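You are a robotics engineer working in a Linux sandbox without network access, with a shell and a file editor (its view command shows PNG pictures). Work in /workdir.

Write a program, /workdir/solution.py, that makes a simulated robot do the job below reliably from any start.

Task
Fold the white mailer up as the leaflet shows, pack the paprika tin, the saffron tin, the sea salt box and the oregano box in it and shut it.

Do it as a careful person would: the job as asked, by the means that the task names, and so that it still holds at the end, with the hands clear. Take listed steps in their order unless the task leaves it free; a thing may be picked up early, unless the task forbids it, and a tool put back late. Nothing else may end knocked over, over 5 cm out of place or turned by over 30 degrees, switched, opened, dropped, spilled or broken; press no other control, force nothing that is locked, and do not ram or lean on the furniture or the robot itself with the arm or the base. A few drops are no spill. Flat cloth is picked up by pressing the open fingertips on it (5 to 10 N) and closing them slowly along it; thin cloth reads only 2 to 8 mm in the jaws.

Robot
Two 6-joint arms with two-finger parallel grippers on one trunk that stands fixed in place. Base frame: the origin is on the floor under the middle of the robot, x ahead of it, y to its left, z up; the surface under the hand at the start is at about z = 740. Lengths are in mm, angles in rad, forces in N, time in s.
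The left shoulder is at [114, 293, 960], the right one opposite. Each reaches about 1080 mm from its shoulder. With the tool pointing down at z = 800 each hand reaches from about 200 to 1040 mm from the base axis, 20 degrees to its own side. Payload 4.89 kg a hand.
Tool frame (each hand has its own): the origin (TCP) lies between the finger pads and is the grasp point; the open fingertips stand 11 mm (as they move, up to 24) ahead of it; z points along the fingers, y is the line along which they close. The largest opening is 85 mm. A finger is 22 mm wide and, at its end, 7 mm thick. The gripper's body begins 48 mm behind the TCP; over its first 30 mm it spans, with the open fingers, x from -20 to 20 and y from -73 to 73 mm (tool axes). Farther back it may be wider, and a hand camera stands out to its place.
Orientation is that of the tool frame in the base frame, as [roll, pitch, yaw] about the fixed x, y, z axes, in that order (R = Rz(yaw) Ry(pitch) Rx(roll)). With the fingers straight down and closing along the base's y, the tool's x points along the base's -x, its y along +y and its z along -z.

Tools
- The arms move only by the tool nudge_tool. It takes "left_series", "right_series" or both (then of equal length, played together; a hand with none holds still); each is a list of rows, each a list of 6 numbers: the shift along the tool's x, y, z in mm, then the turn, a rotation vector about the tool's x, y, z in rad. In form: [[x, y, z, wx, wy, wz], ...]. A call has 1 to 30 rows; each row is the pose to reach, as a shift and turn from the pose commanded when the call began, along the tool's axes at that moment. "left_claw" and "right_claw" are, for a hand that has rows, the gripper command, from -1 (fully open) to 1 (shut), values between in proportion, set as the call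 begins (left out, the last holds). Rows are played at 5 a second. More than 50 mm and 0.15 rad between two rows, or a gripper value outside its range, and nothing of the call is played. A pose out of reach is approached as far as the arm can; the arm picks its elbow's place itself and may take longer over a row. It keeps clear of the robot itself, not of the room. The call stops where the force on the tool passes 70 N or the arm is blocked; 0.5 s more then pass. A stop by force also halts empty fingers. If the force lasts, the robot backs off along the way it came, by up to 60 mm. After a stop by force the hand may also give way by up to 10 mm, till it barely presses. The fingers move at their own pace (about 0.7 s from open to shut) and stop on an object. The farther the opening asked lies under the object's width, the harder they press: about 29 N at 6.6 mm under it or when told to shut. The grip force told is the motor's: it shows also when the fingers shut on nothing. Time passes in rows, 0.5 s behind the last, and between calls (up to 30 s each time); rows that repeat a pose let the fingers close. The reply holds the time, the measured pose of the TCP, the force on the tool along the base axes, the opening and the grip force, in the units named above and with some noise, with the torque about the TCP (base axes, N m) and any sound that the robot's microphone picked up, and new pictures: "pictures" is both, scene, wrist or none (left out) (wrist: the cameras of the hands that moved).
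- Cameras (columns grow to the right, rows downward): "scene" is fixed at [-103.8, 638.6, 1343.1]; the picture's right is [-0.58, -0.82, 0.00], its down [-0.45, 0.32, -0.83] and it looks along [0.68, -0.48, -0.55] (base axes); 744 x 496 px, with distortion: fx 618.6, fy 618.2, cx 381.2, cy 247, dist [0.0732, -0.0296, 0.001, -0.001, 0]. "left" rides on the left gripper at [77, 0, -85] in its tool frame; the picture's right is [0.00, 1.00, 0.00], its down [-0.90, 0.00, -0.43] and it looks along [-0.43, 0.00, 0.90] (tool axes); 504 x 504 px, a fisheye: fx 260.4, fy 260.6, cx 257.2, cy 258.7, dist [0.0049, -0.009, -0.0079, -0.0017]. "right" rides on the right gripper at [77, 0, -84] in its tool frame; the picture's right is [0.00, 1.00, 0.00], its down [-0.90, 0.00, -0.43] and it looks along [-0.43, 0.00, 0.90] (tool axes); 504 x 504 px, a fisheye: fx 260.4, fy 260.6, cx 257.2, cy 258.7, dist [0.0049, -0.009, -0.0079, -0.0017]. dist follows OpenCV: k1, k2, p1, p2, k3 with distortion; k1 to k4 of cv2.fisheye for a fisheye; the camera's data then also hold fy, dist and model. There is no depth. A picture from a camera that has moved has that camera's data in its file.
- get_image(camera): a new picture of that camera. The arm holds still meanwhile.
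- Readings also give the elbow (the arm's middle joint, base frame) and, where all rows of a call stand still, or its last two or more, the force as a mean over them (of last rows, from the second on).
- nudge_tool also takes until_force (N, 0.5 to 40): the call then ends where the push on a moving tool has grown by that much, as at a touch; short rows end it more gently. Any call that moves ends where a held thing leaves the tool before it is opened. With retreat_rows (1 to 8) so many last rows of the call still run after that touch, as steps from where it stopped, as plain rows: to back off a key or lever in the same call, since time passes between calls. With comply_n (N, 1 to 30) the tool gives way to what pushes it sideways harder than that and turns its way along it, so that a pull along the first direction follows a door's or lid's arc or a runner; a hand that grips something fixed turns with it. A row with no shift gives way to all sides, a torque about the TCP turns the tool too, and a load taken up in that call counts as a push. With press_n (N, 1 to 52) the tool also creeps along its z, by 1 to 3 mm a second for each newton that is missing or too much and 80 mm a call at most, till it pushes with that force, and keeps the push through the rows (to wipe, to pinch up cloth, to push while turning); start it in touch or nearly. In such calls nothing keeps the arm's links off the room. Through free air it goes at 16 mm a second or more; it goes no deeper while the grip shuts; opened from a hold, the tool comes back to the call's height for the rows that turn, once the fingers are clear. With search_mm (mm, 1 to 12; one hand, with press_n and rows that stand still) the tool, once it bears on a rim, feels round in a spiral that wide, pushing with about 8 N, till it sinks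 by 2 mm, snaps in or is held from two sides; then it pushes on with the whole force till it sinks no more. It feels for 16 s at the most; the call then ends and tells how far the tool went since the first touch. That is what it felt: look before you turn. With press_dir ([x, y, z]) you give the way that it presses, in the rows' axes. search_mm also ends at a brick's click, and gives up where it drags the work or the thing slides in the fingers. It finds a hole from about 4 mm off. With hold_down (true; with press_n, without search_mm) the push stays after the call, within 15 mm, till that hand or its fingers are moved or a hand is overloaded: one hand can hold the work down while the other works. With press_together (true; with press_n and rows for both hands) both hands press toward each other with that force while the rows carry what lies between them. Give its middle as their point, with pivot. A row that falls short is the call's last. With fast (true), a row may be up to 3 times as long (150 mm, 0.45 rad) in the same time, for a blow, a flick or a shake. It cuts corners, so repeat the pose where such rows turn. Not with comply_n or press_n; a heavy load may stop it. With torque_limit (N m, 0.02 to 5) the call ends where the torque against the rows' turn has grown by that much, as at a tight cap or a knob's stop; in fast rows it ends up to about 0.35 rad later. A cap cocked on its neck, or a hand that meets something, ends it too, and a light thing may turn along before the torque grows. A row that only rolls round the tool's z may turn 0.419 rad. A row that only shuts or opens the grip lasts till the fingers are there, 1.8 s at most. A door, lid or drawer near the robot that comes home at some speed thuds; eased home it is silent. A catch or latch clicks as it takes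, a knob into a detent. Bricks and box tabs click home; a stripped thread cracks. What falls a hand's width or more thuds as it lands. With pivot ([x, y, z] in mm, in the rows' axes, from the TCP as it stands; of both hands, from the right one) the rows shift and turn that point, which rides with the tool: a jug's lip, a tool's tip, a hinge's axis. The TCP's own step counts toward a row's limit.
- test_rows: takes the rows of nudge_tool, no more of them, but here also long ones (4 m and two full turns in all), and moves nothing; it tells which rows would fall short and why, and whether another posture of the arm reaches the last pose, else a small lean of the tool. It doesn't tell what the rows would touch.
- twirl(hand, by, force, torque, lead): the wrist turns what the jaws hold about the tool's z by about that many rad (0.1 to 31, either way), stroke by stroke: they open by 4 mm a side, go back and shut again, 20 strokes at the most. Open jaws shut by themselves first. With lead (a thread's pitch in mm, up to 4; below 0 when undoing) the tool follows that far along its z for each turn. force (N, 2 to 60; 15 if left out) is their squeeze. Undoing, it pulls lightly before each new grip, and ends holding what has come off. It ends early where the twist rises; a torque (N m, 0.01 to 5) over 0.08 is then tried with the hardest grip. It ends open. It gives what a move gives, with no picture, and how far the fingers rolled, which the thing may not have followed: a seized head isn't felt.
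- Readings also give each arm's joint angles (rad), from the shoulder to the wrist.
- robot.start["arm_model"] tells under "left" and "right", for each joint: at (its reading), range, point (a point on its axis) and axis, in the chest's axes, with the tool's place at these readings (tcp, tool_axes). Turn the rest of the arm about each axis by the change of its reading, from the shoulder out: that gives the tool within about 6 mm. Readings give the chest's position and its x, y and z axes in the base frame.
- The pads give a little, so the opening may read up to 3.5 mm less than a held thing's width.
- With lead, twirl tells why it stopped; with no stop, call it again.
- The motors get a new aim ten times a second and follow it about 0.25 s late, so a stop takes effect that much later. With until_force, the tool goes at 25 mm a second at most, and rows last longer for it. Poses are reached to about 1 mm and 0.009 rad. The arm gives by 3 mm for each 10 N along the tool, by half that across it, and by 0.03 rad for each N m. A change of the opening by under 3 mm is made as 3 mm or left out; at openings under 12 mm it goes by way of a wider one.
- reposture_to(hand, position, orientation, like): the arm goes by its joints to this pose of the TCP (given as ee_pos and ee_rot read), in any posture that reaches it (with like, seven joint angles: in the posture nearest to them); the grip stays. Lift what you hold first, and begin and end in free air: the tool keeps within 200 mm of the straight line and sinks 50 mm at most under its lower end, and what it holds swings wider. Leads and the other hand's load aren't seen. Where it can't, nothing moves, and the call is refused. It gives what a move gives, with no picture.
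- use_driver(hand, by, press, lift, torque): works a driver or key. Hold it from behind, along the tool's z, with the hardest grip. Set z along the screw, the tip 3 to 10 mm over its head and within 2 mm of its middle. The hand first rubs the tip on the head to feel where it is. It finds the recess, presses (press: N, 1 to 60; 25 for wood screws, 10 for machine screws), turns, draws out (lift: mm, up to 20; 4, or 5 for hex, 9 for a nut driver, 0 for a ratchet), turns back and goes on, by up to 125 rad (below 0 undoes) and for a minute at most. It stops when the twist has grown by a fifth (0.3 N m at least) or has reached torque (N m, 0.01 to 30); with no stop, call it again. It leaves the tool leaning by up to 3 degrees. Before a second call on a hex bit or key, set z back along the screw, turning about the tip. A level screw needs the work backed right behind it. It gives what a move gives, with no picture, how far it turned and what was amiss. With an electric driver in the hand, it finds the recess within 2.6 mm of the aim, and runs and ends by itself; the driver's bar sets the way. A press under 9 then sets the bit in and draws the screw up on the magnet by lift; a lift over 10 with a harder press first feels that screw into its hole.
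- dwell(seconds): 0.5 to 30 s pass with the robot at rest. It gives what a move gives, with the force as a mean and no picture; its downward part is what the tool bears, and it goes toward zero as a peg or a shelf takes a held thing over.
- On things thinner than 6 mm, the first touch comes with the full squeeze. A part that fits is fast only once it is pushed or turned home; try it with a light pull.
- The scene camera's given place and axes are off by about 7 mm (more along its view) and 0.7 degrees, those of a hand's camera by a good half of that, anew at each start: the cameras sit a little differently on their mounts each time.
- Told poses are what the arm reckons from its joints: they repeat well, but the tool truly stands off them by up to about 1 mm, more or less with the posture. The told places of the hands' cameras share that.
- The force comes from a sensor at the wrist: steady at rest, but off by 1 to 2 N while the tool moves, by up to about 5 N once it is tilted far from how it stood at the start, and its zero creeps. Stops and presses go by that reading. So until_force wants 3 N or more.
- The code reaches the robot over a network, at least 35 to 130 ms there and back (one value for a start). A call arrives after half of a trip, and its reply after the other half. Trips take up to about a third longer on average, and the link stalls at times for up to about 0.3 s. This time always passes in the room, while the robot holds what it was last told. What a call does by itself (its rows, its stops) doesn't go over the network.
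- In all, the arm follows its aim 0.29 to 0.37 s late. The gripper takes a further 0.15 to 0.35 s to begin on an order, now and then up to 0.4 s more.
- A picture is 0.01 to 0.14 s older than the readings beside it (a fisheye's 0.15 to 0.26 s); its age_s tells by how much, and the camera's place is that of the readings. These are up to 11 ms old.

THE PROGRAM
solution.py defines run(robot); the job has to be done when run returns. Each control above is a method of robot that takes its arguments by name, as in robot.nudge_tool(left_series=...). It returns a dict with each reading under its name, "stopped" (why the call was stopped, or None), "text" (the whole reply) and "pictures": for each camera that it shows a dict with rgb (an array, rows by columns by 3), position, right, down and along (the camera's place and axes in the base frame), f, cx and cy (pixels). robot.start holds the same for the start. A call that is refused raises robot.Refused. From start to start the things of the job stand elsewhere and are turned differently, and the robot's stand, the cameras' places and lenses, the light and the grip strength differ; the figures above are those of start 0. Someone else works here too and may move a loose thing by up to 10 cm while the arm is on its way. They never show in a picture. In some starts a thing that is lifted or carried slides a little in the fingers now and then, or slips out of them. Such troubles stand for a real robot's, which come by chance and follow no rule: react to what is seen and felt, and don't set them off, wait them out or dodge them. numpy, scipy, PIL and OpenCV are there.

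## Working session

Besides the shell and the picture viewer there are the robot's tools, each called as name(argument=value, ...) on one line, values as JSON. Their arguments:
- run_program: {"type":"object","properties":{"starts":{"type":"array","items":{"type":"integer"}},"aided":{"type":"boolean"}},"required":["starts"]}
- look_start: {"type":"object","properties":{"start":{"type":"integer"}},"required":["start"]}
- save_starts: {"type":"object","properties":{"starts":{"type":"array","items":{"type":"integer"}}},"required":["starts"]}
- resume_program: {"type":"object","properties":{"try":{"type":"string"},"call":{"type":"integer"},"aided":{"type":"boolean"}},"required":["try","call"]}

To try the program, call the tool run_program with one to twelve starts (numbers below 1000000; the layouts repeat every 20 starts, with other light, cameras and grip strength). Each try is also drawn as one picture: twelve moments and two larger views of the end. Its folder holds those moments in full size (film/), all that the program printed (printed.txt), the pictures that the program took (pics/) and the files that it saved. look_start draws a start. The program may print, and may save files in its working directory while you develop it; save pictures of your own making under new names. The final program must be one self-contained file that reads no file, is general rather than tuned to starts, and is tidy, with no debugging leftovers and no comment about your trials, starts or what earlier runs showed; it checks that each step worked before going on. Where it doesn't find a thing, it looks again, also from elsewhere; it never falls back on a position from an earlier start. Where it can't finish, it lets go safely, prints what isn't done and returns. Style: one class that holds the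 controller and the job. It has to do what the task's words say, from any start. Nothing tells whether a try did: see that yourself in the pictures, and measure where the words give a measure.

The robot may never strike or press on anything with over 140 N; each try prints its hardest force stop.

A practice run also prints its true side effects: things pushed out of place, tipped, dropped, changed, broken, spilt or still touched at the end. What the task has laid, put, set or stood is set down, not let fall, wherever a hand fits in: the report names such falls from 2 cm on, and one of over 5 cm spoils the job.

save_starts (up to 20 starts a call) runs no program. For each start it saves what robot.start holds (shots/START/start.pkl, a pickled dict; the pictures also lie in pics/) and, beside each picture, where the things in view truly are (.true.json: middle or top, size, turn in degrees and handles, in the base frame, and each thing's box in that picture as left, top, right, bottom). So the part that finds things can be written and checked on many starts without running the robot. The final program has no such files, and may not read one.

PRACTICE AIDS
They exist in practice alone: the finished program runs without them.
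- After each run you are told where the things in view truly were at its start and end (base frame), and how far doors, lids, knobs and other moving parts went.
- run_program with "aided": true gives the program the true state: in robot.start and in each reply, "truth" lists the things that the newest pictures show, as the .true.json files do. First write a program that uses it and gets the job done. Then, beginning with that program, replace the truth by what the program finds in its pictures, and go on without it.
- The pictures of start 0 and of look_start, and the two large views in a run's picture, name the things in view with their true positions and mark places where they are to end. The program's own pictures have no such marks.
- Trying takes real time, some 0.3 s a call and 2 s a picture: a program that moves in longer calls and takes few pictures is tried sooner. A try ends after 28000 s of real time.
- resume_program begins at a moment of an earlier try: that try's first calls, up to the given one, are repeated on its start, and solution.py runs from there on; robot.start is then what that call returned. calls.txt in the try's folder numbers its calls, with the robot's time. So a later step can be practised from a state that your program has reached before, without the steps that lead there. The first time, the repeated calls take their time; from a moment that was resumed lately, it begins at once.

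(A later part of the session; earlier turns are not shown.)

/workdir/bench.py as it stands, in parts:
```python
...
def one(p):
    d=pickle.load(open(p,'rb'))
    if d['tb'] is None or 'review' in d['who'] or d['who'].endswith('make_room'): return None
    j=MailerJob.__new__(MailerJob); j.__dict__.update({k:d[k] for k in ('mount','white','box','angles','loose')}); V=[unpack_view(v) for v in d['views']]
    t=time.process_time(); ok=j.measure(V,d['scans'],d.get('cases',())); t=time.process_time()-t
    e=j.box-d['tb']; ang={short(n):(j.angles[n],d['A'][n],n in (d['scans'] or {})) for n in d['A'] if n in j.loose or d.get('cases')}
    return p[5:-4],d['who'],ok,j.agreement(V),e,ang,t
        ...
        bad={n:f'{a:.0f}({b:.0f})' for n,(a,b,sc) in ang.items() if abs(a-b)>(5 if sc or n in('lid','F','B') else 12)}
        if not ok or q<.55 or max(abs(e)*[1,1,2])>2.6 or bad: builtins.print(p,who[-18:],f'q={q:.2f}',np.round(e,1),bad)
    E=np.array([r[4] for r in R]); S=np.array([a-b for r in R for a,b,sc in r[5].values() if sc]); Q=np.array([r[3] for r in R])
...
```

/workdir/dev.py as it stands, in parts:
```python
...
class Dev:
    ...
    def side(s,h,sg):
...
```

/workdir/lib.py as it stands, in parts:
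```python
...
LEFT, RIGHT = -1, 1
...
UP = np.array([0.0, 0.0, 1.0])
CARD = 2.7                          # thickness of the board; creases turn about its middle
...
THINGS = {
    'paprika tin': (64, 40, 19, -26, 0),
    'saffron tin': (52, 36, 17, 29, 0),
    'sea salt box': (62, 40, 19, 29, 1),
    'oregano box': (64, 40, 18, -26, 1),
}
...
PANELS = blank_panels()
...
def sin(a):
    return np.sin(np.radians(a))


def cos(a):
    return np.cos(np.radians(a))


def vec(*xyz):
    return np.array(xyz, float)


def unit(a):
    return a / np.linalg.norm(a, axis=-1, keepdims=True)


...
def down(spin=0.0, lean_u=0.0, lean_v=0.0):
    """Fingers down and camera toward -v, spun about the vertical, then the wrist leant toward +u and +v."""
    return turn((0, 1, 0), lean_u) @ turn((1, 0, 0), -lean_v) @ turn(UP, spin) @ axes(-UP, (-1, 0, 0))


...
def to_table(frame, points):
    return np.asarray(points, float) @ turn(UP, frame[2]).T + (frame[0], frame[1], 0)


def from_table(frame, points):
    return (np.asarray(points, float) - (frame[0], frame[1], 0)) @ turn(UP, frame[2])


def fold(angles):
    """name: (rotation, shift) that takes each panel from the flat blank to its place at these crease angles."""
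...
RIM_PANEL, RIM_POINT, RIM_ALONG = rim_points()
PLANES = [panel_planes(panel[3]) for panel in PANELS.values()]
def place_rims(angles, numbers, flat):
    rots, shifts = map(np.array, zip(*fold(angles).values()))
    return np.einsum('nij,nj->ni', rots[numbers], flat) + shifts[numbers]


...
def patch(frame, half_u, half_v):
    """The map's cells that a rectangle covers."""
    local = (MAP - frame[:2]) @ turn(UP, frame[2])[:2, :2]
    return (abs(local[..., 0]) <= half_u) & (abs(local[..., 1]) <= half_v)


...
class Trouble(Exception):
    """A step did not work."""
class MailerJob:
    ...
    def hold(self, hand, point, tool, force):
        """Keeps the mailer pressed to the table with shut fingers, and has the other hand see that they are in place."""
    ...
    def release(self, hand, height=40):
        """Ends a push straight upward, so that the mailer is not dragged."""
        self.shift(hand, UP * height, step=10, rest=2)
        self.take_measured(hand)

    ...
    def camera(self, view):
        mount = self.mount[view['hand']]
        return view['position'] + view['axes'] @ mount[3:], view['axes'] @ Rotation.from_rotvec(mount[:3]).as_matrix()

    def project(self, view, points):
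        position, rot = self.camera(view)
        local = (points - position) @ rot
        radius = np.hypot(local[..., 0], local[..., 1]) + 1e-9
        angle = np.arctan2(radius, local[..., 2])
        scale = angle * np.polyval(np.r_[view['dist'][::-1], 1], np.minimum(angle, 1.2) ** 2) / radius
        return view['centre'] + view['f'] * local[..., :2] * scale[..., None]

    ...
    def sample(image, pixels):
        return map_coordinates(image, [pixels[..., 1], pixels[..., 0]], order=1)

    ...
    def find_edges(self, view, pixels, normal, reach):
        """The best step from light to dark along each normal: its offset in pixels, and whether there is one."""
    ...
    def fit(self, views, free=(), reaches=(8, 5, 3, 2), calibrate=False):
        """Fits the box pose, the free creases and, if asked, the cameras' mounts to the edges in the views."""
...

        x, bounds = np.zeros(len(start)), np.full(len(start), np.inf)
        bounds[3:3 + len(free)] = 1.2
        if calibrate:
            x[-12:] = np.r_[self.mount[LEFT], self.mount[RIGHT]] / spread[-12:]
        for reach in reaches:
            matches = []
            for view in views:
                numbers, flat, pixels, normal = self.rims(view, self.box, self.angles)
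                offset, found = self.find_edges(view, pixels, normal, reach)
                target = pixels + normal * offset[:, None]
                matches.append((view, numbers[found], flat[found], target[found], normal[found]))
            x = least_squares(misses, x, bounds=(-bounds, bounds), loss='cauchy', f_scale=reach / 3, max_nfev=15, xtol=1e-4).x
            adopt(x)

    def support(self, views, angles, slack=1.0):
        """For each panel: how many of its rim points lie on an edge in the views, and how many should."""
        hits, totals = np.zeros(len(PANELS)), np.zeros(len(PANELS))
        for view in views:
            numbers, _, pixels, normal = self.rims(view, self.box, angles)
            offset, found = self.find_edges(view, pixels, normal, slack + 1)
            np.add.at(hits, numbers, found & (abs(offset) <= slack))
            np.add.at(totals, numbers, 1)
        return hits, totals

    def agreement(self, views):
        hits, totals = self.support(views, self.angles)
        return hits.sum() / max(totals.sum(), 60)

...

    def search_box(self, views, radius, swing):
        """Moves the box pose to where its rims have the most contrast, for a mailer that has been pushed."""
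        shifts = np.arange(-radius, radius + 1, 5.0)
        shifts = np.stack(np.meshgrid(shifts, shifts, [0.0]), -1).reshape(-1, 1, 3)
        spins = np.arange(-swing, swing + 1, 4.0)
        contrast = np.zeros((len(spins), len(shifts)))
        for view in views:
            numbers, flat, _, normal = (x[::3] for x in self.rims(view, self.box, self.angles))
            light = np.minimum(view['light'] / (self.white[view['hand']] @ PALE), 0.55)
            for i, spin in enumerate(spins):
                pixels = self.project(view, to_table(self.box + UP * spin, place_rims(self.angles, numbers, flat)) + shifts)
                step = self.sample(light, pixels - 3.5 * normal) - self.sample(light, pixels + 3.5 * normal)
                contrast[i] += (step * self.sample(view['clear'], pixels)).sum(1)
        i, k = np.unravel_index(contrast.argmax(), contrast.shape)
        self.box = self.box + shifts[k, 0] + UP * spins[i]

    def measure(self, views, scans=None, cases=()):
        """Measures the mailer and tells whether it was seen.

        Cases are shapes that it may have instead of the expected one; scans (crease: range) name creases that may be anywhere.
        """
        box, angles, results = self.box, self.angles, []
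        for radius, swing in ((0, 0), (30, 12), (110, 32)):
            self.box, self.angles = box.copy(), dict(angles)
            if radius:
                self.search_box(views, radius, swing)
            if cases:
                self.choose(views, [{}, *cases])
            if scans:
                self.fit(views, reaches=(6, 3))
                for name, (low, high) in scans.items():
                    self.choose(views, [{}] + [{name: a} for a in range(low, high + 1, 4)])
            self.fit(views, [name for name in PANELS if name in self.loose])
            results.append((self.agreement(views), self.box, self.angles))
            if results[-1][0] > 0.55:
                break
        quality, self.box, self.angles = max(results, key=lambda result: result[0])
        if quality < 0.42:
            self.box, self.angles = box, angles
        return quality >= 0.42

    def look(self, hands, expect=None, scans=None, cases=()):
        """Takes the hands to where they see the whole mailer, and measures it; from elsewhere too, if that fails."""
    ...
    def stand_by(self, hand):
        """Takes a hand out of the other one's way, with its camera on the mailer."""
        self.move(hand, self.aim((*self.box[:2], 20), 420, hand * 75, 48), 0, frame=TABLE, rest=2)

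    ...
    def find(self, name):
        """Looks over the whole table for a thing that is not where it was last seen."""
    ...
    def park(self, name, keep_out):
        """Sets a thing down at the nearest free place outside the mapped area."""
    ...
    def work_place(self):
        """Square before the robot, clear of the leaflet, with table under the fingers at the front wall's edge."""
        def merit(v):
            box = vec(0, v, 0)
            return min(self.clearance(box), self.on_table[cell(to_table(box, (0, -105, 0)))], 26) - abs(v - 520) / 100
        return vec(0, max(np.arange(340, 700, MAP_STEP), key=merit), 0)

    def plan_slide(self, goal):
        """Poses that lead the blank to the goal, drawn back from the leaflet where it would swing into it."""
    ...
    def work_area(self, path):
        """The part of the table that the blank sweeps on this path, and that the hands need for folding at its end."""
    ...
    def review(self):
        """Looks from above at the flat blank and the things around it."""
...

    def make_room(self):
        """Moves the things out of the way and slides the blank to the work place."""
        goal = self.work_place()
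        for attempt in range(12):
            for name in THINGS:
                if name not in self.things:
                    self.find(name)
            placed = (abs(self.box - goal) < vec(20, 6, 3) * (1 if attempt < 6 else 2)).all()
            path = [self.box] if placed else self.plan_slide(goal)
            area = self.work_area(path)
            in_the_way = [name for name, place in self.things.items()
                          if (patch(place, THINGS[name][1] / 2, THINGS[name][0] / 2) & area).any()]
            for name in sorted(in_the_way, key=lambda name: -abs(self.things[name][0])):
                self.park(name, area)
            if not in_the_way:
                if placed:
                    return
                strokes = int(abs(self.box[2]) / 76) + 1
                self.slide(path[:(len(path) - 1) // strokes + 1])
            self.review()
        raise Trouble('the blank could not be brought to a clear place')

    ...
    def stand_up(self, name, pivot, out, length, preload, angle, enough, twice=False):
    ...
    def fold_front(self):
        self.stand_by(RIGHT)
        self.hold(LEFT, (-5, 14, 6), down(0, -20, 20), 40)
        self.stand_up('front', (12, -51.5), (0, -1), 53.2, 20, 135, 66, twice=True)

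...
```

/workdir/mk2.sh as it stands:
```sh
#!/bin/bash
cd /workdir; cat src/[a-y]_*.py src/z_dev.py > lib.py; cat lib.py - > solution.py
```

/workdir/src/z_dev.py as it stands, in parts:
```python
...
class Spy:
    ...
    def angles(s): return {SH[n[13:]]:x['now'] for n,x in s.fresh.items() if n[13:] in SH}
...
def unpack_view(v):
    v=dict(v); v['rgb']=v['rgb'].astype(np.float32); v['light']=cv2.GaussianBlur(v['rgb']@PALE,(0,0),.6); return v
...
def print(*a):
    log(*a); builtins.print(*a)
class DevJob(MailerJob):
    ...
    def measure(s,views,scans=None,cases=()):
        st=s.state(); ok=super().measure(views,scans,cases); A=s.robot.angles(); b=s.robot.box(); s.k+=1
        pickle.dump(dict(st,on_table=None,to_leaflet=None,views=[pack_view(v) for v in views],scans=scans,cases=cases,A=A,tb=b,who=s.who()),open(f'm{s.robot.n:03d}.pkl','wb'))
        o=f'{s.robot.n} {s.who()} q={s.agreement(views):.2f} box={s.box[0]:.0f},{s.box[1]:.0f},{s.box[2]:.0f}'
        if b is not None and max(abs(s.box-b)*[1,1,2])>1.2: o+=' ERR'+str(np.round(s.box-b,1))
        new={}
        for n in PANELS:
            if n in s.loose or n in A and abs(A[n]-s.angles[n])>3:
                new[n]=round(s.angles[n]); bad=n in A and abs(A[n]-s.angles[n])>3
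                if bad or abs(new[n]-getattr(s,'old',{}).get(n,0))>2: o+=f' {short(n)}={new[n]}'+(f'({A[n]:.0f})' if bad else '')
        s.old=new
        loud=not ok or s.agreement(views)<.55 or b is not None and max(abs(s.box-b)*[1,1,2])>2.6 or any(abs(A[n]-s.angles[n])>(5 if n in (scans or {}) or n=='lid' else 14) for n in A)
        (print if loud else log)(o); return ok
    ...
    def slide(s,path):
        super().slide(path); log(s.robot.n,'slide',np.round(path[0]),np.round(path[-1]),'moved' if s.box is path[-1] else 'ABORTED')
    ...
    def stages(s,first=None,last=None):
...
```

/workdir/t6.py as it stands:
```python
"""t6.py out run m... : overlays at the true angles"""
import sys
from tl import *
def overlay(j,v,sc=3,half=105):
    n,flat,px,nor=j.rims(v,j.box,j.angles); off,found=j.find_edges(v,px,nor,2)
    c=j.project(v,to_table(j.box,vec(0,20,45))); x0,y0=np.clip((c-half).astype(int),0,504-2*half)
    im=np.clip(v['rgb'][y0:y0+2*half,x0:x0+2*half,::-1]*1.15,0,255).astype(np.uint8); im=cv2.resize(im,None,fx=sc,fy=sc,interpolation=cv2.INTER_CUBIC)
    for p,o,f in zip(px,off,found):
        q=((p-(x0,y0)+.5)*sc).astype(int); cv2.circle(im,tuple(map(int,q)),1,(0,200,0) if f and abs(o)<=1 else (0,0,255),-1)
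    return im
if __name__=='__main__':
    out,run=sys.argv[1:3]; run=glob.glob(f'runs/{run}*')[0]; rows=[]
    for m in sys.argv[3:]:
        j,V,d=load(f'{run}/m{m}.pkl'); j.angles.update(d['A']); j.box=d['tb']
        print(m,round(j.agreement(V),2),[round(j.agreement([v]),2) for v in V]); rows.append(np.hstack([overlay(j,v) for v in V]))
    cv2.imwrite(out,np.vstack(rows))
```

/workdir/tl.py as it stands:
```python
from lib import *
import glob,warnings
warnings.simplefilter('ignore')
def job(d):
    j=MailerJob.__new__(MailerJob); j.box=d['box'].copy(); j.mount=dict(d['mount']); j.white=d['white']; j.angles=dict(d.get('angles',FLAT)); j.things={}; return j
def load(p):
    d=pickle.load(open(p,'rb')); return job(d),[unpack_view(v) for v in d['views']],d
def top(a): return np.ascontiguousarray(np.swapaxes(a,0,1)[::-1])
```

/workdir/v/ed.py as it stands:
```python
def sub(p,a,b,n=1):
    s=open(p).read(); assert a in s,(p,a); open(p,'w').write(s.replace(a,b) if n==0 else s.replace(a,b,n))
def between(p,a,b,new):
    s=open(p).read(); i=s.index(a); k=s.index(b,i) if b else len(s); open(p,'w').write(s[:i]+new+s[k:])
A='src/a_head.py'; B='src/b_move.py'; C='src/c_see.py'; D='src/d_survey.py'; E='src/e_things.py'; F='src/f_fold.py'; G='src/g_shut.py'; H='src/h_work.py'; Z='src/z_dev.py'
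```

```bash
cd /workdir && cp -r src v/src_061 && python3 - <<'EOF'
exec(open('v/ed.py').read())
between(C,"    @staticmethod\n    def first_hit","    def find_edges",'''    @staticmethod
    def first_hit(placed, origin, rays):
        """For each ray: the number of the panel that it meets first (-1 for none), and whether on a white face."""
        nearest, seen, on_white = np.full(len(rays), np.inf), np.full(len(rays), -1), np.zeros(len(rays), bool)
        for number, ((rot, shift), (normals, offsets, white)) in enumerate(zip(placed.values(), PLANES)):
            rate = rays @ rot @ normals.T + 1e-12
            reach = (offsets - normals @ ((origin - shift) @ rot)) / rate
            entries = np.where(rate < 0, reach, -np.inf)
            entry = entries.max(1)
            hit = (entry > 0) & (entry < np.where(rate > 0, reach, np.inf).min(1)) & (entry < nearest)
            nearest[hit], seen[hit], on_white[hit] = entry[hit], number, white[entries[hit].argmax(1)]
        return seen, on_white

    def rims(self, view, box, angles):
        """Points where this view should show white board against a cut edge or the table.

        Gives their panels' numbers, their places in the flat blank, their pixels and the way to the dark side.
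        """
        numbers, flat = np.tile(RIM_PANEL, 2), np.vstack([RIM_POINT, RIM_POINT + UP * CARD])
        points = place_rims(angles, numbers, flat)
        along = place_rims(angles, numbers, flat + np.tile(RIM_ALONG, (2, 1))) - points
        pixels = self.project(view, to_table(box, points))
        keep = self.sample(view['clear'], pixels) > 0
        numbers, flat, points, along, pixels = (x[keep] for x in (numbers, flat, points, along, pixels))
        placed, origin = fold(angles), from_table(box, self.camera(view)[0])
        rays = unit(points - origin)
        across = unit(np.cross(rays, along)) / view['f'][0]
        seen, white = map(np.array, zip(*(self.first_hit(placed, origin, rays + k * across) for k in (-1.5, -0.5, 0.5, 1.5))))
        keep = (white[0] == white[1]) & (white[1] != white[2]) & (white[2] == white[3]) & (seen[1:3] == numbers).any(0)
        normal = unit(self.project(view, to_table(box, points + along * 0.1)) - pixels)[:, ::-1] * (1, -1)
        beside = self.project(view, to_table(box, origin + (rays + across) * 100)) - pixels
        normal *= (np.sign((normal * beside).sum(1)) * np.where(white[0], 1, -1))[:, None]
        return numbers[keep], flat[keep], pixels[keep], normal[keep]

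''')
EOF
./mk2.sh <<'EOF'
def run(robot):
    DevJob(robot).stages()
EOF
export OMP_NUM_THREADS=1; time python3 bench.py 047 049 051 055 061_start3;  python3 t6.py v/b.png 061_start3 129
```

```text
047_start0/m218 ck_sides/seat_side q=0.76 [-0.7  1.1  0.1] {'Lt': '-17(1)', 'Li': '33(14)'}
047_start0/m252 ck_sides/seat_side q=0.55 [0.1 1.5 0.2] {}
049_start0/m280 pack/put_in q=0.69 [-2.   2.7 -0.4] {}
049_start0/m330 pack/put_in q=0.62 [-2.   2.6 -0.4] {}
049_start0/m390 shut/tuck q=0.43 [-0.8 -0.3 -0.1] {'T': '83(46)'}
051_start0/m318 shut/tuck q=0.43 [-0.9 -0.6  0. ] {'T': '89(45)'}
051_start0/m322 shut/tuck q=0.73 [0.1 0.5 0.1] {'T': '78(45)'}
055_start0/m219 ck_sides/lock_side q=0.56 [-1.   1.  -0.1] {'Ro': '94(50)'}
055_start0/m222 ck_sides/lock_side q=0.78 [-0.4  1.6 -0.2] {'Ro': '87(50)'}
055_start0/m288 ck_sides/lock_side q=0.51 [-0.1  1.5 -0. ] {}
061_start3/m139 ld_sides/lift_side q=0.77 [ 0.4 -0.3  0.2] {'RFe': '64(79)'}
061_start3/m146 ld_sides/lift_side q=0.74 [ 0.5 -0.6  0.1] {'RFe': '62(79)'}
061_start3/m164 ld_sides/fold_ears q=0.76 [-0.  -0.2 -0.1] {'RFe': '62(78)'}
65 pose med [0.43 1.04 0.1 ] p90 [0.9  1.61 0.32] scan err med/p90 0.68 2.47 q med/min 0.74 0.43 t 0.9
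129 0.83 [np.float64(0.0), np.float64(0.86)]
real	0m32.810s
user	0m59.596s
sys	0m0.271s
```

View /workdir/v/b.png

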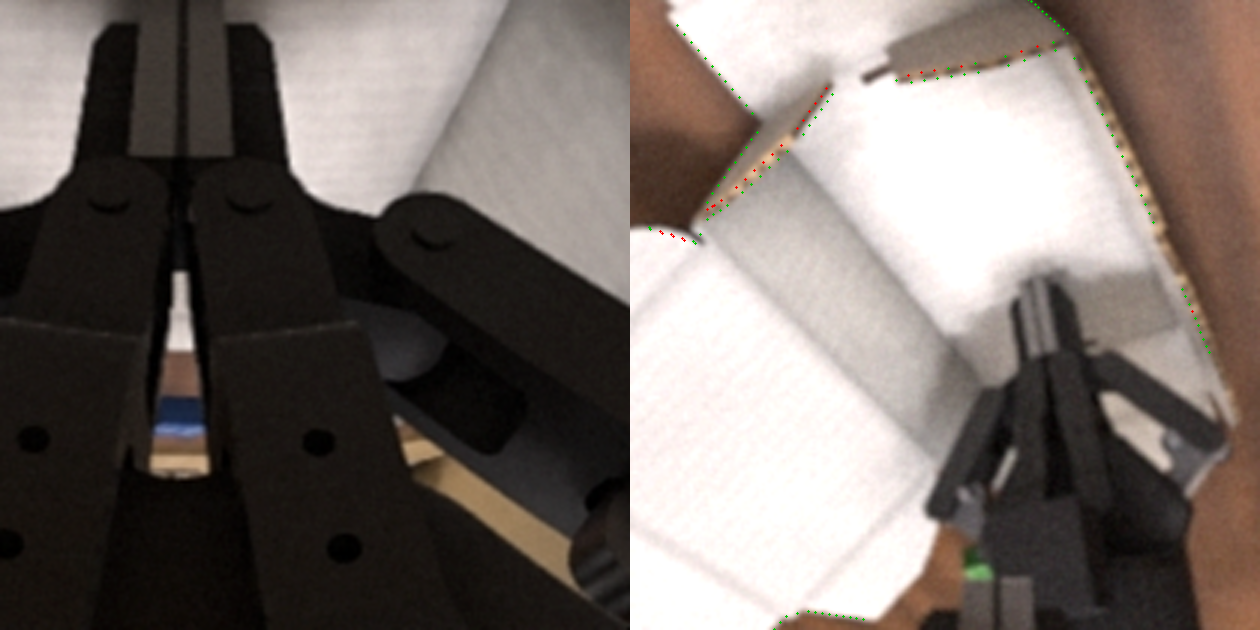

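```bash
cd /workdir && python3 - <<'EOF'
exec(open('v/ed.py').read())
sub(C,"                self.fit(views, reaches=(6, 3))\n","                self.fit(views, [name for name in free if name not in scans], (6, 3))\n")
sub(C,"            self.fit(views, [name for name in PANELS if name in self.loose])\n","            self.fit(views, free)\n")
sub(C,"        box, angles, results = self.box, self.angles, []\n","        box, angles, results = self.box, self.angles, []\n        free = [name for name in PANELS if name in self.loose]\n")
EOF
./mk2.sh <<'EOF'
def run(robot):
    DevJob(robot).stages()
EOF
export OMP_NUM_THREADS=1; python3 bench.py 047 049 051 061_start3 | tail -9; python3 - <<'EOF'
from tl import *
for p,s in (('055_start0/m219',1),('055_start0/m222',1),('055_start0/m288',-1),('047_start0/m218',1),('047_start0/m252',-1)):
    d=pickle.load(open(f'runs/{p}.pkl','rb')); j=MailerJob.__new__(MailerJob); j.__dict__.update({k:d[k] for k in ('mount','white','box','angles','loose')}); V=[unpack_view(v) for v in d['views']]
    outer, ears = ('outer', s), [('front ear', s), ('back ear', s)]
    locked = {outer: 89.5, ('top', s): 94.5, ('inner', s): 84.6, **dict.fromkeys(ears + ['front', 'back'], 89.4)}
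    before={**{e:79 for e in ears},'front':76 if s>0 else 89,'back':70 if s>0 else 89}
    sprung = [{**before, outer: a, ('top', s): top, ('inner', s): inner} for top, inner in ((57, 30), (57, 50), (1, 15)) for a in range(10, 70, 5)]
    j.angles.update(locked); ok=j.measure(V,None,sprung); print(p,ok,round(j.agreement(V),2),round(j.angles[outer]),d['A'].get(outer),np.round(j.box-d['tb'],1))
EOF
```

```text
047_start0/m252 ck_sides/seat_side q=0.55 [0.1 1.5 0.2] {}
049_start0/m280 pack/put_in q=0.69 [-2.   2.7 -0.4] {}
049_start0/m330 pack/put_in q=0.62 [-2.   2.6 -0.4] {}
049_start0/m390 shut/tuck q=0.44 [-0.7 -0.3 -0.1] {'T': '65(46)'}
051_start0/m318 shut/tuck q=0.07 [-1.6 -3.6  0.5] {'T': '89(45)', 'lid': '90(50)'}
051_start0/m322 shut/tuck q=0.74 [0.1 0.2 0.1] {'T': '66(45)'}
061_start3/m139 ld_sides/lift_side q=0.76 [ 0.4 -0.3  0.2] {'RFe': '61(79)'}
061_start3/m146 ld_sides/lift_side q=0.74 [ 0.6 -0.6  0.1] {'RFe': '62(79)'}
55 pose med [0.43 1.04 0.11] p90 [0.89 1.62 0.36] scan err med/p90 0.77 3.73 q med/min 0.76 0.07 t 0.9
055_start0/m219 True 0.86 50 50.5 [-0.7  1.1 -0.1]
055_start0/m222 True 0.89 51 50.5 [-0.5  1.6 -0.2]
055_start0/m288 True 0.57 50 50.4 [-0.1  1.5  0.1]
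047_start0/m218 True 0.76 89 None [-0.7  1.1  0.1]
047_start0/m252 True 0.55 89 89.5 [0.  1.5 0.2]
```

run_program(starts=[19,18], aided=true)

```text
start 19: the program ran to its end; ended at 872 s after 385 calls; force stops 0; side effects: none; picture: runs/062_start19/film.png
truly, at the start (base frame, mm): white mailer middle [527.0, -2.0, 741.0], turned -29.0 degrees; paprika tin middle [578.0, 342.0, 749.0], turned -75.0 degrees; white mailer inside top [529.0, 2.0, 743.0], turned -29.0 degrees; saffron tin middle [398.0, -227.0, 748.0], turned -153.0 degrees; sea salt box middle [523.0, -185.0, 749.0], turned 130.0 degrees; oregano box middle [477.0, 386.0, 749.0], turned -31.0 degrees; white mailer tuck flap middle [637.0, 197.0, 741.0], turned to -0.0 degrees (shut 90.0, open 0.0); white mailer right front ear middle [583.0, -121.0, 741.0], turned to -0.0 degrees (shut 90.0, open 0.0); white mailer right inner wall middle [678.0, -86.0, 741.0], turned to -0.0 degrees (shut 90.0, open 0.0); white mailer right wall top middle [653.0, -72.0, 741.0], turned to -0.0 degrees (shut 90.0, open 0.0); white mailer right outer wall middle [627.0, -58.0, 741.0], turned to -0.0 degrees (shut 90.0, open 0.0); white mailer left lid wing middle [518.0, 181.0, 741.0], turned to 0.0 degrees (shut 90.0, open 0.0); white mailer front wall middle [489.0, -69.0, 741.0], turned to 0.0 degrees (shut 90.0, open 0.0); white mailer lid middle [602.0, 133.0, 741.0], turned to -0.0 degrees (shut 90.0, open 0.0); white mailer right back ear middle [658.0, 13.0, 741.0], turned to 0.0 degrees (shut 90.0, open 0.0); white mailer right lid wing middle [686.0, 87.0, 741.0], turned to 0.0 degrees (shut 90.0, open 0.0)
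truly, at the end (base frame, mm): white mailer left wall top middle [500.0, 86.0, 794.0], turned to 94.6 degrees (shut 90.0, open 0.0); white mailer right wall top middle [509.0, -85.0, 794.0], turned to 94.9 degrees (shut 90.0, open 0.0); white mailer lid middle [505.0, 1.0, 792.0], turned to 91.4 degrees (shut 90.0, open 0.0); white mailer left lid wing middle [501.0, 76.0, 773.0], turned to 94.4 degrees (shut 90.0, open 0.0); white mailer right lid wing middle [509.0, -75.0, 773.0], turned to 93.8 degrees (shut 90.0, open 0.0); white mailer left inner wall middle [500.0, 82.0, 768.0], turned to 84.6 degrees (shut 90.0, open 0.0); white mailer left outer wall middle [500.0, 89.0, 768.0], turned to 89.5 degrees (shut 90.0, open 0.0); white mailer right inner wall middle [508.0, -81.0, 768.0], turned to 84.3 degrees (shut 90.0, open 0.0); white mailer right outer wall middle [509.0, -88.0, 768.0], turned to 89.5 degrees (shut 90.0, open 0.0); white mailer front wall middle [452.0, -2.0, 768.0], turned to 89.2 degrees (shut 90.0, open 0.0); white mailer tuck flap middle [455.0, -2.0, 767.0], turned to 88.1 degrees (shut 90.0, open 0.0); white mailer back wall middle [555.0, 3.0, 768.0], turned to 91.2 degrees (shut 90.0, open 0.0); mailer leaflet middle [876.0, 69.0, 873.0], turned -94.0 degrees
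truly, parts that move: white mailer tuck flap turns from 90 (shut) to 0 (open) degrees: -0 at the start, -0 to 109.1 on the way, 88.1 at the end; white mailer right front ear turns from 90 (shut) to 0 (open) degrees: -0 at the start, -0 to 147.6 on the way, 89.4 at the end; white mailer right inner wall turns from 90 (shut) to 0 (open) degrees: -0 at the start, -0 to 98.7 on the way, 84.3 at the end; white mailer right wall top turns from 90 (shut) to 0 (open) degrees: -0 at the start, -0 to 98.6 on the way, 94.9 at the end; white mailer right outer wall turns from 90 (shut) to 0 (open) degrees: -0 at the start, -0.1 to 90.5 on the way, 89.5 at the end; white mailer left lid wing turns from 90 (shut) to 0 (open) degrees: 0 at the start, 0 to 172 on the way, 94.4 at the end; white mailer front wall turns from 90 (shut) to 0 (open) degrees: 0 at the start, 0 to 131.1 on the way, 89.2 at the end; white mailer lid turns from 90 (shut) to 0 (open) degrees: -0 at the start, -53.9 to 91.4 on the way, 91.4 at the end
=survey:18 =room:58 =front:81 =back:113 =sides:184 =lock:259 =pack:330 =shut:385

start 18: the program ran to its end; ended at 823 s after 379 calls; force stops 0; side effects: none; picture: runs/062_start18/film.png
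truly, at the start (base frame, mm): white mailer middle [403.0, 29.0, 741.0], turned -107.0 degrees; paprika tin middle [345.0, 223.0, 749.0], turned -153.0 degrees; white mailer inside top [407.0, 27.0, 743.0], turned -107.0 degrees; saffron tin middle [552.0, -268.0, 748.0], turned -14.0 degrees; sea salt box middle [601.0, -196.0, 749.0], turned 160.0 degrees; oregano box middle [415.0, 362.0, 749.0], turned 83.0 degrees; white mailer right lid wing middle [523.0, -109.0, 741.0], turned to 0.0 degrees (shut 90.0, open 0.0); mailer leaflet middle [803.0, -104.0, 873.0], turned -101.0 degrees; white mailer tuck flap middle [620.0, -39.0, 741.0], turned to -0.0 degrees (shut 90.0, open 0.0); white mailer right back ear middle [444.0, -97.0, 741.0], turned to 0.0 degrees (shut 90.0, open 0.0); white mailer lid middle [551.0, -17.0, 741.0], turned to -0.0 degrees (shut 90.0, open 0.0); white mailer right inner wall middle [351.0, -137.0, 741.0], turned to -0.0 degrees (shut 90.0, open 0.0); white mailer right wall top middle [360.0, -110.0, 741.0], turned to -0.0 degrees (shut 90.0, open 0.0); white mailer back wall middle [478.0, 5.0, 741.0], turned to -0.0 degrees (shut 90.0, open 0.0); white mailer right outer wall middle [369.0, -81.0, 741.0], turned to -0.0 degrees (shut 90.0, open 0.0); white mailer left lid wing middle [580.0, 74.0, 741.0], turned to 0.0 degrees (shut 90.0, open 0.0)
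truly, at the end (base frame, mm): white mailer right wall top middle [430.0, -86.0, 794.0], turned to 94.9 degrees (shut 90.0, open 0.0); white mailer left wall top middle [436.0, 84.0, 794.0], turned to 94.5 degrees (shut 90.0, open 0.0); white mailer lid middle [433.0, -1.0, 792.0], turned to 91.4 degrees (shut 90.0, open 0.0); white mailer right lid wing middle [431.0, -77.0, 773.0], turned to 94.3 degrees (shut 90.0, open 0.0); white mailer left lid wing middle [437.0, 74.0, 773.0], turned to 95.1 degrees (shut 90.0, open 0.0); white mailer right inner wall middle [430.0, -82.0, 768.0], turned to 84.3 degrees (shut 90.0, open 0.0); white mailer right outer wall middle [429.0, -89.0, 768.0], turned to 89.5 degrees (shut 90.0, open 0.0); white mailer left inner wall middle [436.0, 80.0, 768.0], turned to 84.7 degrees (shut 90.0, open 0.0); white mailer left outer wall middle [436.0, 87.0, 768.0], turned to 89.5 degrees (shut 90.0, open 0.0); white mailer front wall middle [381.0, 1.0, 768.0], turned to 89.2 degrees (shut 90.0, open 0.0); white mailer tuck flap middle [384.0, 1.0, 767.0], turned to 88.1 degrees (shut 90.0, open 0.0); white mailer back wall middle [484.0, -3.0, 768.0], turned to 91.2 degrees (shut 90.0, open 0.0); mailer leaflet middle [803.0, -104.0, 873.0], turned -101.0 degrees
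truly, parts that move: white mailer right lid wing turns from 90 (shut) to 0 (open) degrees: 0 at the start, 0 to 170 on the way, 94.3 at the end; white mailer tuck flap turns from 90 (shut) to 0 (open) degrees: -0 at the start, -0.2 to 119.2 on the way, 88.1 at the end; white mailer right back ear turns from 90 (shut) to 0 (open) degrees: 0 at the start, -12.2 to 143 on the way, 89.4 at the end; white mailer lid turns from 90 (shut) to 0 (open) degrees: -0 at the start, -53.5 to 91.4 on the way, 91.4 at the end; white mailer right inner wall turns from 90 (shut) to 0 (open) degrees: -0 at the start, -0 to 108.6 on the way, 84.3 at the end; white mailer right wall top turns from 90 (shut) to 0 (open) degrees: -0 at the start, -0 to 98.4 on the way, 94.9 at the end; white mailer back wall turns from 90 (shut) to 0 (open) degrees: -0 at the start, -0 to 132.8 on the way, 91.2 at the end; white mailer right outer wall turns from 90 (shut) to 0 (open) degrees: -0 at the start, -0.1 to 90.5 on the way, 89.5 at the end
=survey:18 =room:57 72 fold_front/stand_up/prise OFF right 7.4 [ 13. -95.  36.] [  5. -22.  13.]
=front:81 =back:112 =sides:182 =lock:256 283 pack_all/pack/put_in/glance q=0.53 box=1,435,-2 ERR[-1.1 -1.5 -0.2]
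=pack:324 344 shut/fold_wings q=0.55 box=1,437,-3 ERR[-0.4  0.3 -0.8] Lw=95 Rw=94
351 shut/fold_flap/hold q=0.50 box=1,437,-3 ERR[-0.5 -0.4 -0.7]
361 shut/fold_flap q=0.47 box=0,438,-3 T=46
368 shut/tuck q=0.52 box=1,437,-2 ERR[-0.2 -1.4 -0.1] lid=31 T=88
=shut:379
```

View /workdir/runs/062_start18/film.png

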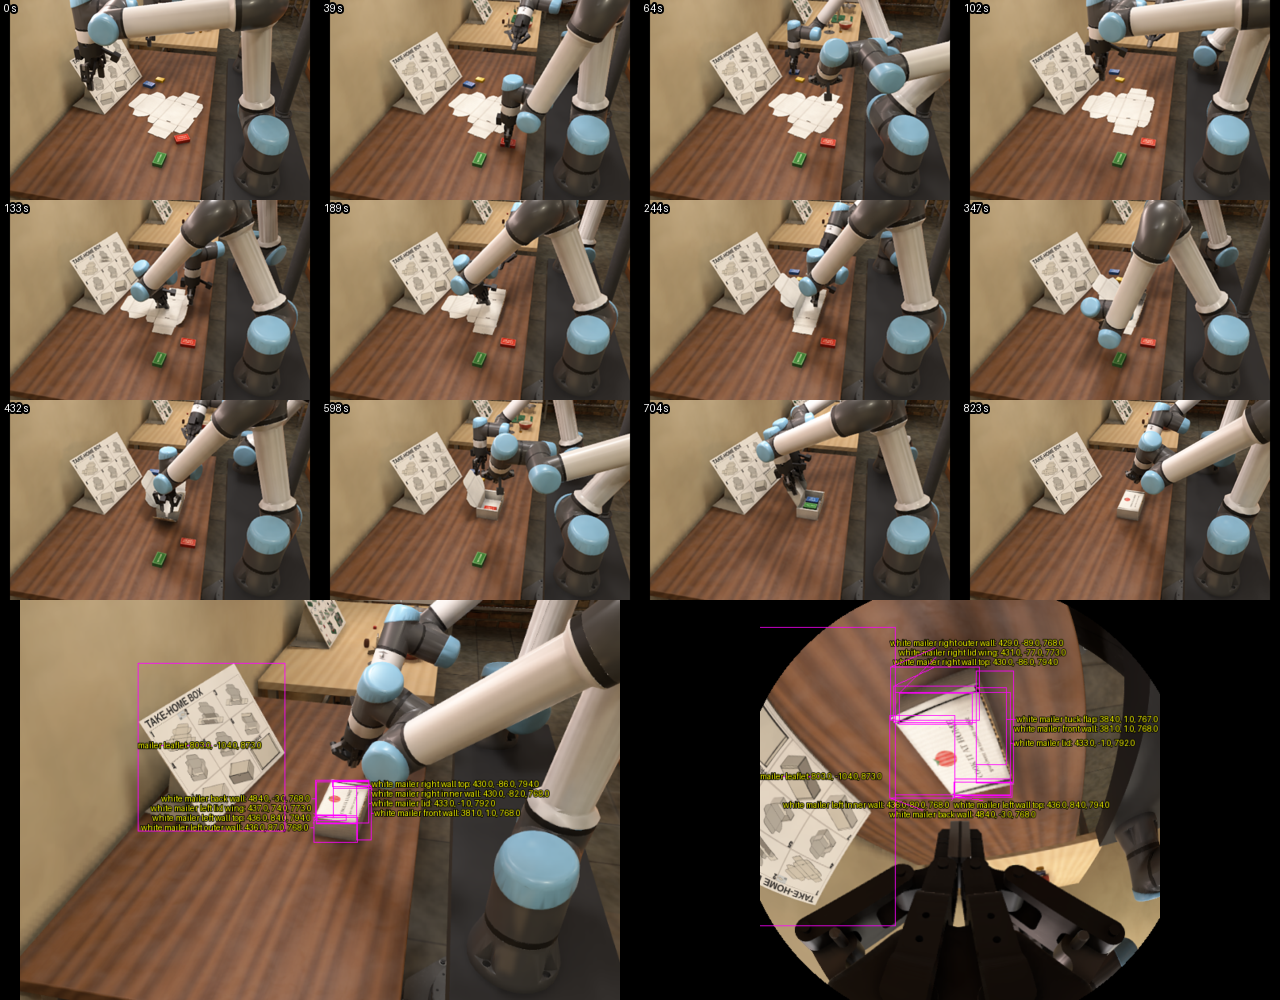

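```bash
cd /workdir; grep "shut\|pack" runs/062_start18/log.txt | cut -c1-140;  grep "shut" runs/062_start19/log.txt | cut -c1-140; python3 t6.py v/b.png 062_start18 344 361
```

```text
264 pack_all/pack pick paprika tin True [-244.  316.    0.] 40.0
266 pack_all/pack/put_in/glance q=0.61 box=1,436,-2 ERR[-1.2 -0.5 -0.2]
273 packed paprika tin True [-26.   1.] 2 (array([-26.,  -1.,  12.]), 178)
281 pack_all/pack pick saffron tin True [268. 551. -14.] 36.0
283 pack_all/pack/put_in/glance q=0.53 box=1,435,-2 ERR[-1.1 -1.5 -0.2]
290 packed saffron tin True [29. -1.] 2 (array([29.,  1., 11.]), -2)
298 pack_all/pack pick sea salt box True [356. 608.   0.] 40.0
300 pack_all/pack/put_in/glance q=0.57 box=1,435,-2 ERR[-1.2 -1.5 -0.2]
307 packed sea salt box True [29. -1.] -1 (array([30., -0., 29.]), 178)
315 pack_all/pack pick oregano box True [-363.  416.   83.] 39.3
317 pack_all/pack/put_in/glance q=0.61 box=1,437,-2 ERR[-1.4 -0.1 -0. ]
324 packed oregano box True [-25.  -0.] 2 (array([-25.,  -1.,  31.]), -2)
== pack call 324 t=686 real=969
327 shut/fold_wings q=0.56 box=1,436,-2
344 shut/fold_wings q=0.55 box=1,437,-3 ERR[-0.4  0.3 -0.8] Lw=95 Rw=94
351 shut/fold_flap/hold q=0.50 box=1,437,-3 ERR[-0.5 -0.4 -0.7]
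361 shut/fold_flap q=0.47 box=0,438,-3 T=46
368 shut/tuck q=0.52 box=1,437,-2 ERR[-0.2 -1.4 -0.1] lid=31 T=88
379 shut q=0.58 box=0,432,-2
== shut call 379 t=823 real=1154
333 shut/fold_wings q=0.67 box=-1,508,2
350 shut/fold_wings q=0.69 box=-1,509,3 Lw=94 Rw=93
357 shut/fold_flap/hold q=0.66 box=-1,509,3
367 shut/fold_flap q=0.68 box=-1,510,3 T=58
374 shut/tuck q=0.66 box=-1,508,3 lid=32 T=86
385 shut q=0.63 box=-1,505,3
== shut call 385 t=872 real=1148
344 0.5 [np.float64(0.5), np.float64(0.49)]
361 0.38 [np.float64(0.47), np.float64(0.09)]
```

View /workdir/v/b.png

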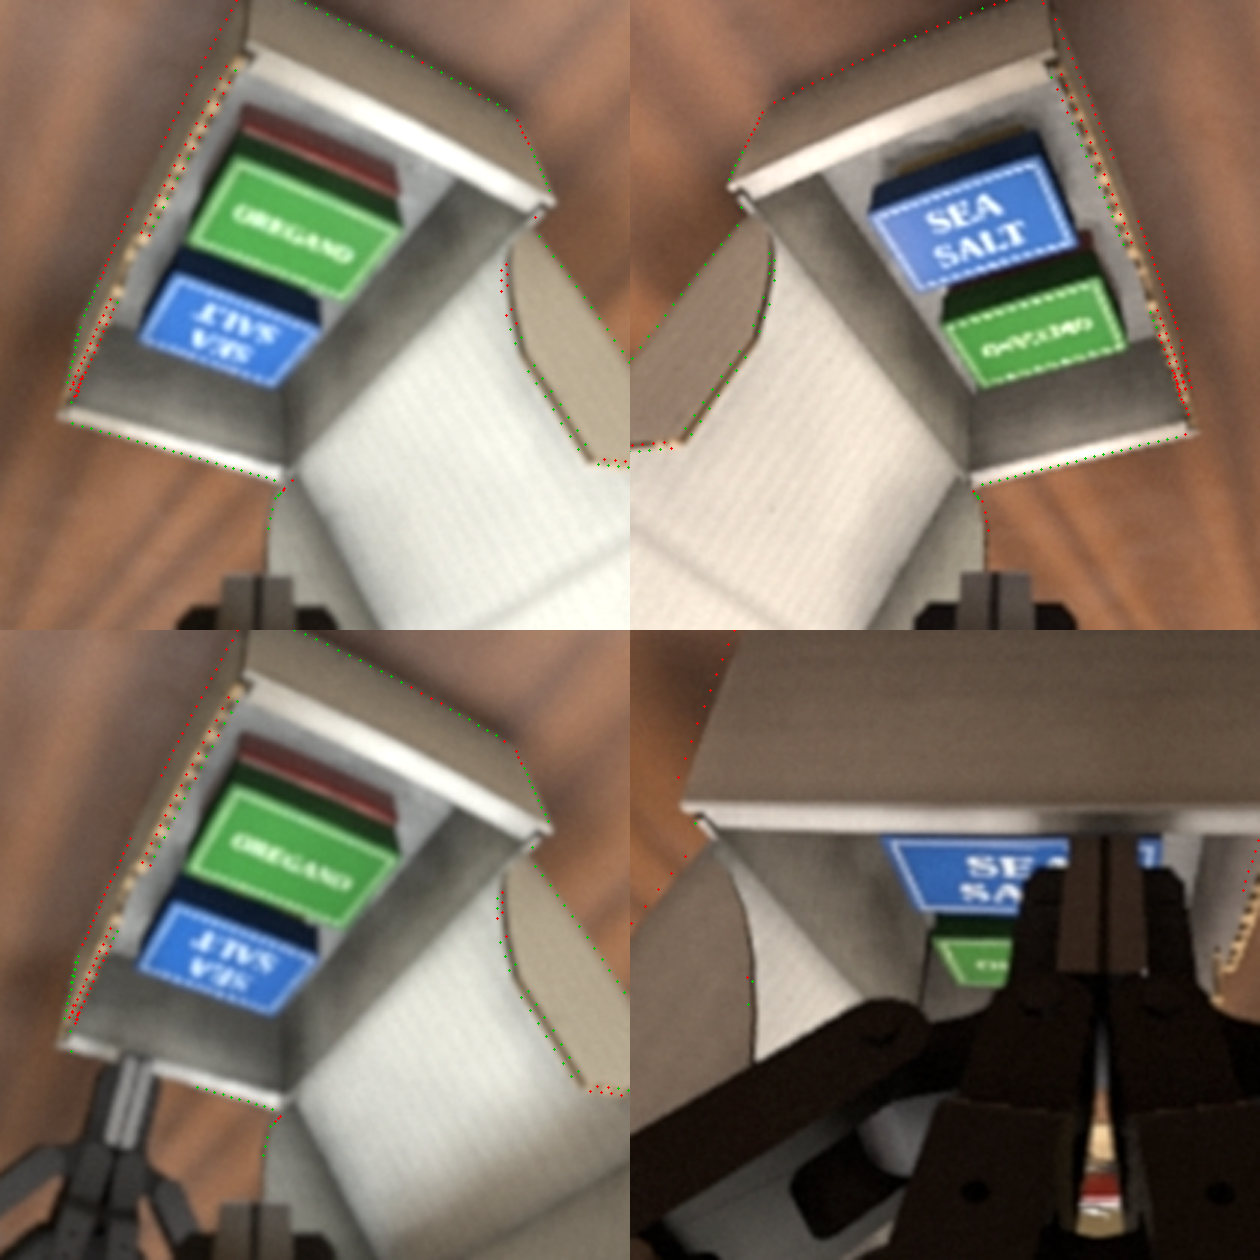

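```bash
cd /workdir && python3 - <<'EOF'
exec(open('v/ed.py').read())
between(C,"    @staticmethod\n    def first_hit","    def rims(",'''    @staticmethod
    def first_hit(placed, origin, rays):
        """For each ray: the number of the panel that it meets first (-1 for none), and how white that face should look."""
        nearest, seen, whiteness = np.full(len(rays), np.inf), np.full(len(rays), -1), np.zeros(len(rays))
        for number, ((rot, shift), (normals, offsets, white)) in enumerate(zip(placed.values(), PLANES)):
            rate = rays @ rot @ normals.T + 1e-12
            reach = (offsets - normals @ ((origin - shift) @ rot)) / rate
            entries = np.where(rate < 0, reach, -np.inf)
            entry = entries.max(1)
            hit = (entry > 0) & (entry < np.where(rate > 0, reach, np.inf).min(1)) & (entry < nearest)
            lit = np.where(normals @ rot[2] > 0.2, 1, 0.25)
            nearest[hit], seen[hit], whiteness[hit] = entry[hit], number, (white * lit)[entries[hit].argmax(1)]
        return seen, whiteness

''')
sub(C,"Gives their panels' numbers, their places in the flat blank, their pixels and the way to the dark side.","Gives their panels' numbers, their places in the flat blank, their pixels, the way to the dark side and their weights.")
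sub(C,"""        seen, white = map(np.array, zip(*(self.first_hit(placed, origin, rays + k * across) for k in (-1.5, -0.5, 0.5, 1.5))))
""","""        seen, whiteness = map(np.array, zip(*(self.first_hit(placed, origin, rays + k * across) for k in (-1.5, -0.5, 0.5, 1.5))))
        white = whiteness > 0
""")
sub(C,"return numbers[keep], flat[keep], pixels[keep], normal[keep]","return numbers[keep], flat[keep], pixels[keep], normal[keep], whiteness.max(0)[keep]")
sub(C,"numbers, flat, pixels, normal = self.rims(","numbers, flat, pixels, normal, _ = self.rims(")
sub(C,"numbers, flat, _, normal = (x[::3]","numbers, flat, _, normal, _ = (x[::3]")
between(C,"    def support(self","    def search_box",'''    def support(self, views, angles, slack):
        """How many rim points lie on an edge in the views, and the weight of those that do not."""
        hits = misses = 0
        for view in views:
            _, _, pixels, normal, weight = self.rims(view, self.box, angles)
            offset, found = self.find_edges(view, pixels, normal, slack + 1)
            found &= abs(offset) <= slack
            hits, misses = hits + found.sum(), misses + weight[~found].sum()
        return hits, misses

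    def agreement(self, views):
        hits, misses = self.support(views, self.angles, 1.0)
        return hits / max(hits + misses, 60)

    def choose(self, views, cases):
        """Adopts the case (crease: angle) that the views bear out best."""
        self.angles.update(max(cases, key=lambda case: np.subtract(*self.support(views, {**self.angles, **case}, 2.0))))

''')
sub('t6.py',"n,flat,px,nor=","n,flat,px,nor,_=")
sub('bench.py',"    t=time.process_time();","    if os.environ.get('FAR'): V=[v for v in V if v['position'][2]>190] or V\n    t=time.process_time();")
sub('bench.py',"if not ok or q<.55","if not ok or q<.62")
EOF
./mk2.sh <<'EOF'
def run(robot):
    DevJob(robot).stages()
EOF
export OMP_NUM_THREADS=1; python3 bench.py 047 049 062; echo; FAR=1 python3 bench.py 047 049 062
```

```text
047_start0/m218 ck_sides/seat_side q=0.84 [-0.7  1.1  0.1] {'Lt': '-17(1)', 'Li': '33(14)'}
049_start0/m280 pack/put_in q=0.80 [-2.   2.7 -0.4] {}
049_start0/m330 pack/put_in q=0.74 [-2.   2.6 -0.4] {}
049_start0/m390 shut/tuck q=0.53 [-0.7 -0.3 -0.1] {'T': '65(46)'}
83 pose med [0.56 0.74 0.17] p90 [1.24 1.47 0.42] scan err med/p90 0.76 2.37 q med/min 0.86 0.53 t 0.8

047_start0/m218 ck_sides/seat_side q=0.72 [-0.8  3.5  0.2] {'Lo': '1(16)', 'Lt': '-34(1)', 'Li': '29(14)'}
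049_start0/m280 pack/put_in q=0.80 [-2.   2.7 -0.4] {}
049_start0/m330 pack/put_in q=0.74 [-2.   2.6 -0.4] {}
049_start0/m390 shut/tuck q=0.53 [-0.7 -0.3 -0.1] {'T': '65(46)'}
062_start18/m198 ck_side/draw_walls q=0.85 [-1.3 -1.  -0.2] {'Lo': '10(27)'}
062_start19/m200 ck_side/draw_walls q=0.84 [-1.5  0.7 -0.2] {'Lo': '20(32)'}
83 pose med [0.62 0.97 0.17] p90 [1.22 1.59 0.37] scan err med/p90 0.33 2.29 q med/min 0.88 0.53 t 0.7
```

```bash
cd /workdir && python3 - <<'EOF'
exec(open('v/ed.py').read())
sub(C,"results[-1][0] > 0.55","results[-1][0] > 0.7")
sub(C,"""        if quality < 0.42:
            self.box, self.angles = box, angles
        return quality >= 0.42""","""        if quality < 0.52:
            self.box, self.angles = box, angles
        return quality >= 0.52""")
sub(Z,"s.agreement(views)<.55","s.agreement(views)<.65")
EOF
./mk2.sh <<'EOF'
def run(robot):
    DevJob(robot).stages()
EOF
cat > t9.py <<'EOF'
import sys,builtins
from tl import *
from multiprocessing import Pool
def one(a):
    p,k,R,S=a; d=pickle.load(open(p,'rb')); rng=np.random.default_rng(k+int(p[-7:-4]))
    if d['tb'] is None or 'review' in d['who']: return None
    j=MailerJob.__new__(MailerJob); j.__dict__.update({k:d[k] for k in ('mount','white','box','angles','loose')}); V=[unpack_view(v) for v in d['views']]
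    a=rng.uniform(0,360); j.box=j.box+(R*cos(a),R*sin(a),rng.uniform(-S,S))
    t=time.process_time(); ok=j.measure(V,d['scans'],d.get('cases',())); t=time.process_time()-t
    return p[-8:-4],d['who'][-14:],R,ok,j.agreement(V),j.box-d['tb'],t
P=sorted(glob.glob(f'runs/{sys.argv[1]}*/m*.pkl'))
R=[r for r in Pool(2).map(one,[(p,k,R,S) for k,(R,S) in enumerate(((7,2),(15,5),(60,15),(100,25))) for p in P]) if r]
for r in R:
    if not r[3] or max(abs(r[5])*[1,1,2])>3: builtins.print(*r[:4],round(r[4],2),np.round(r[5],1))
builtins.print(len(R),'t max',max(r[6] for r in R))
EOF
export OMP_NUM_THREADS=1; time python3 t9.py 062_start18
```

```text
m361 shut/fold_flap 15 True 0.56 [-0.3 11.3  0.2]
112 t max 10.921065000999988
real	2m20.506s
user	4m1.875s
sys	0m1.411s
```

```bash
cd /workdir && python3 - <<'EOF'
exec(open('v/ed.py').read())
between(E,"    def make_room(self):",None,'''    def pin_blank(self):
        """Holds the blank down for the first fold, unless it has been moved meanwhile."""
        box = self.box
        self.stand_by(RIGHT)
        self.hold(LEFT, (-5, 14, 6), down(0, -20, 20), 40)
        if abs(self.box - box).max() < 8:
            return True
        self.release(LEFT)
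        return False

    def make_room(self):
        """Moves the things out of the way, slides the blank to the work place and holds it down there."""
        goal = self.work_place()
        for attempt in range(12):
            for name in THINGS:
                if name not in self.things:
                    self.find(name)
            placed = (abs(self.box - goal) < vec(20, 6, 3) * (1 if attempt < 6 else 2)).all()
            path = [self.box] if placed else self.plan_slide(goal)
            area = self.work_area(path)
            in_the_way = [name for name, place in self.things.items()
                          if (patch(place, THINGS[name][1] / 2, THINGS[name][0] / 2) & area).any()]
            if in_the_way:
                for name in sorted(in_the_way, key=lambda name: -abs(self.things[name][0])):
                    self.park(name, area)
            elif not placed:
                strokes = int(abs(self.box[2]) / 76) + 1
                self.slide(path[:(len(path) - 1) // strokes + 1])
            elif self.pin_blank():
                return
            self.review()
        raise Trouble('the blank could not be brought to a clear place')

''')
sub(F,"""        self.stand_by(RIGHT)
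        self.hold(LEFT, (-5, 14, 6), down(0, -20, 20), 40)
        self.stand_up('front'""","""        self.stand_up('front'""")
EOF
./mk2.sh <<'EOF'
def run(robot):
    DevJob(robot).stages()
EOF
python3 -c "import solution"
```

```text
(no output)
```

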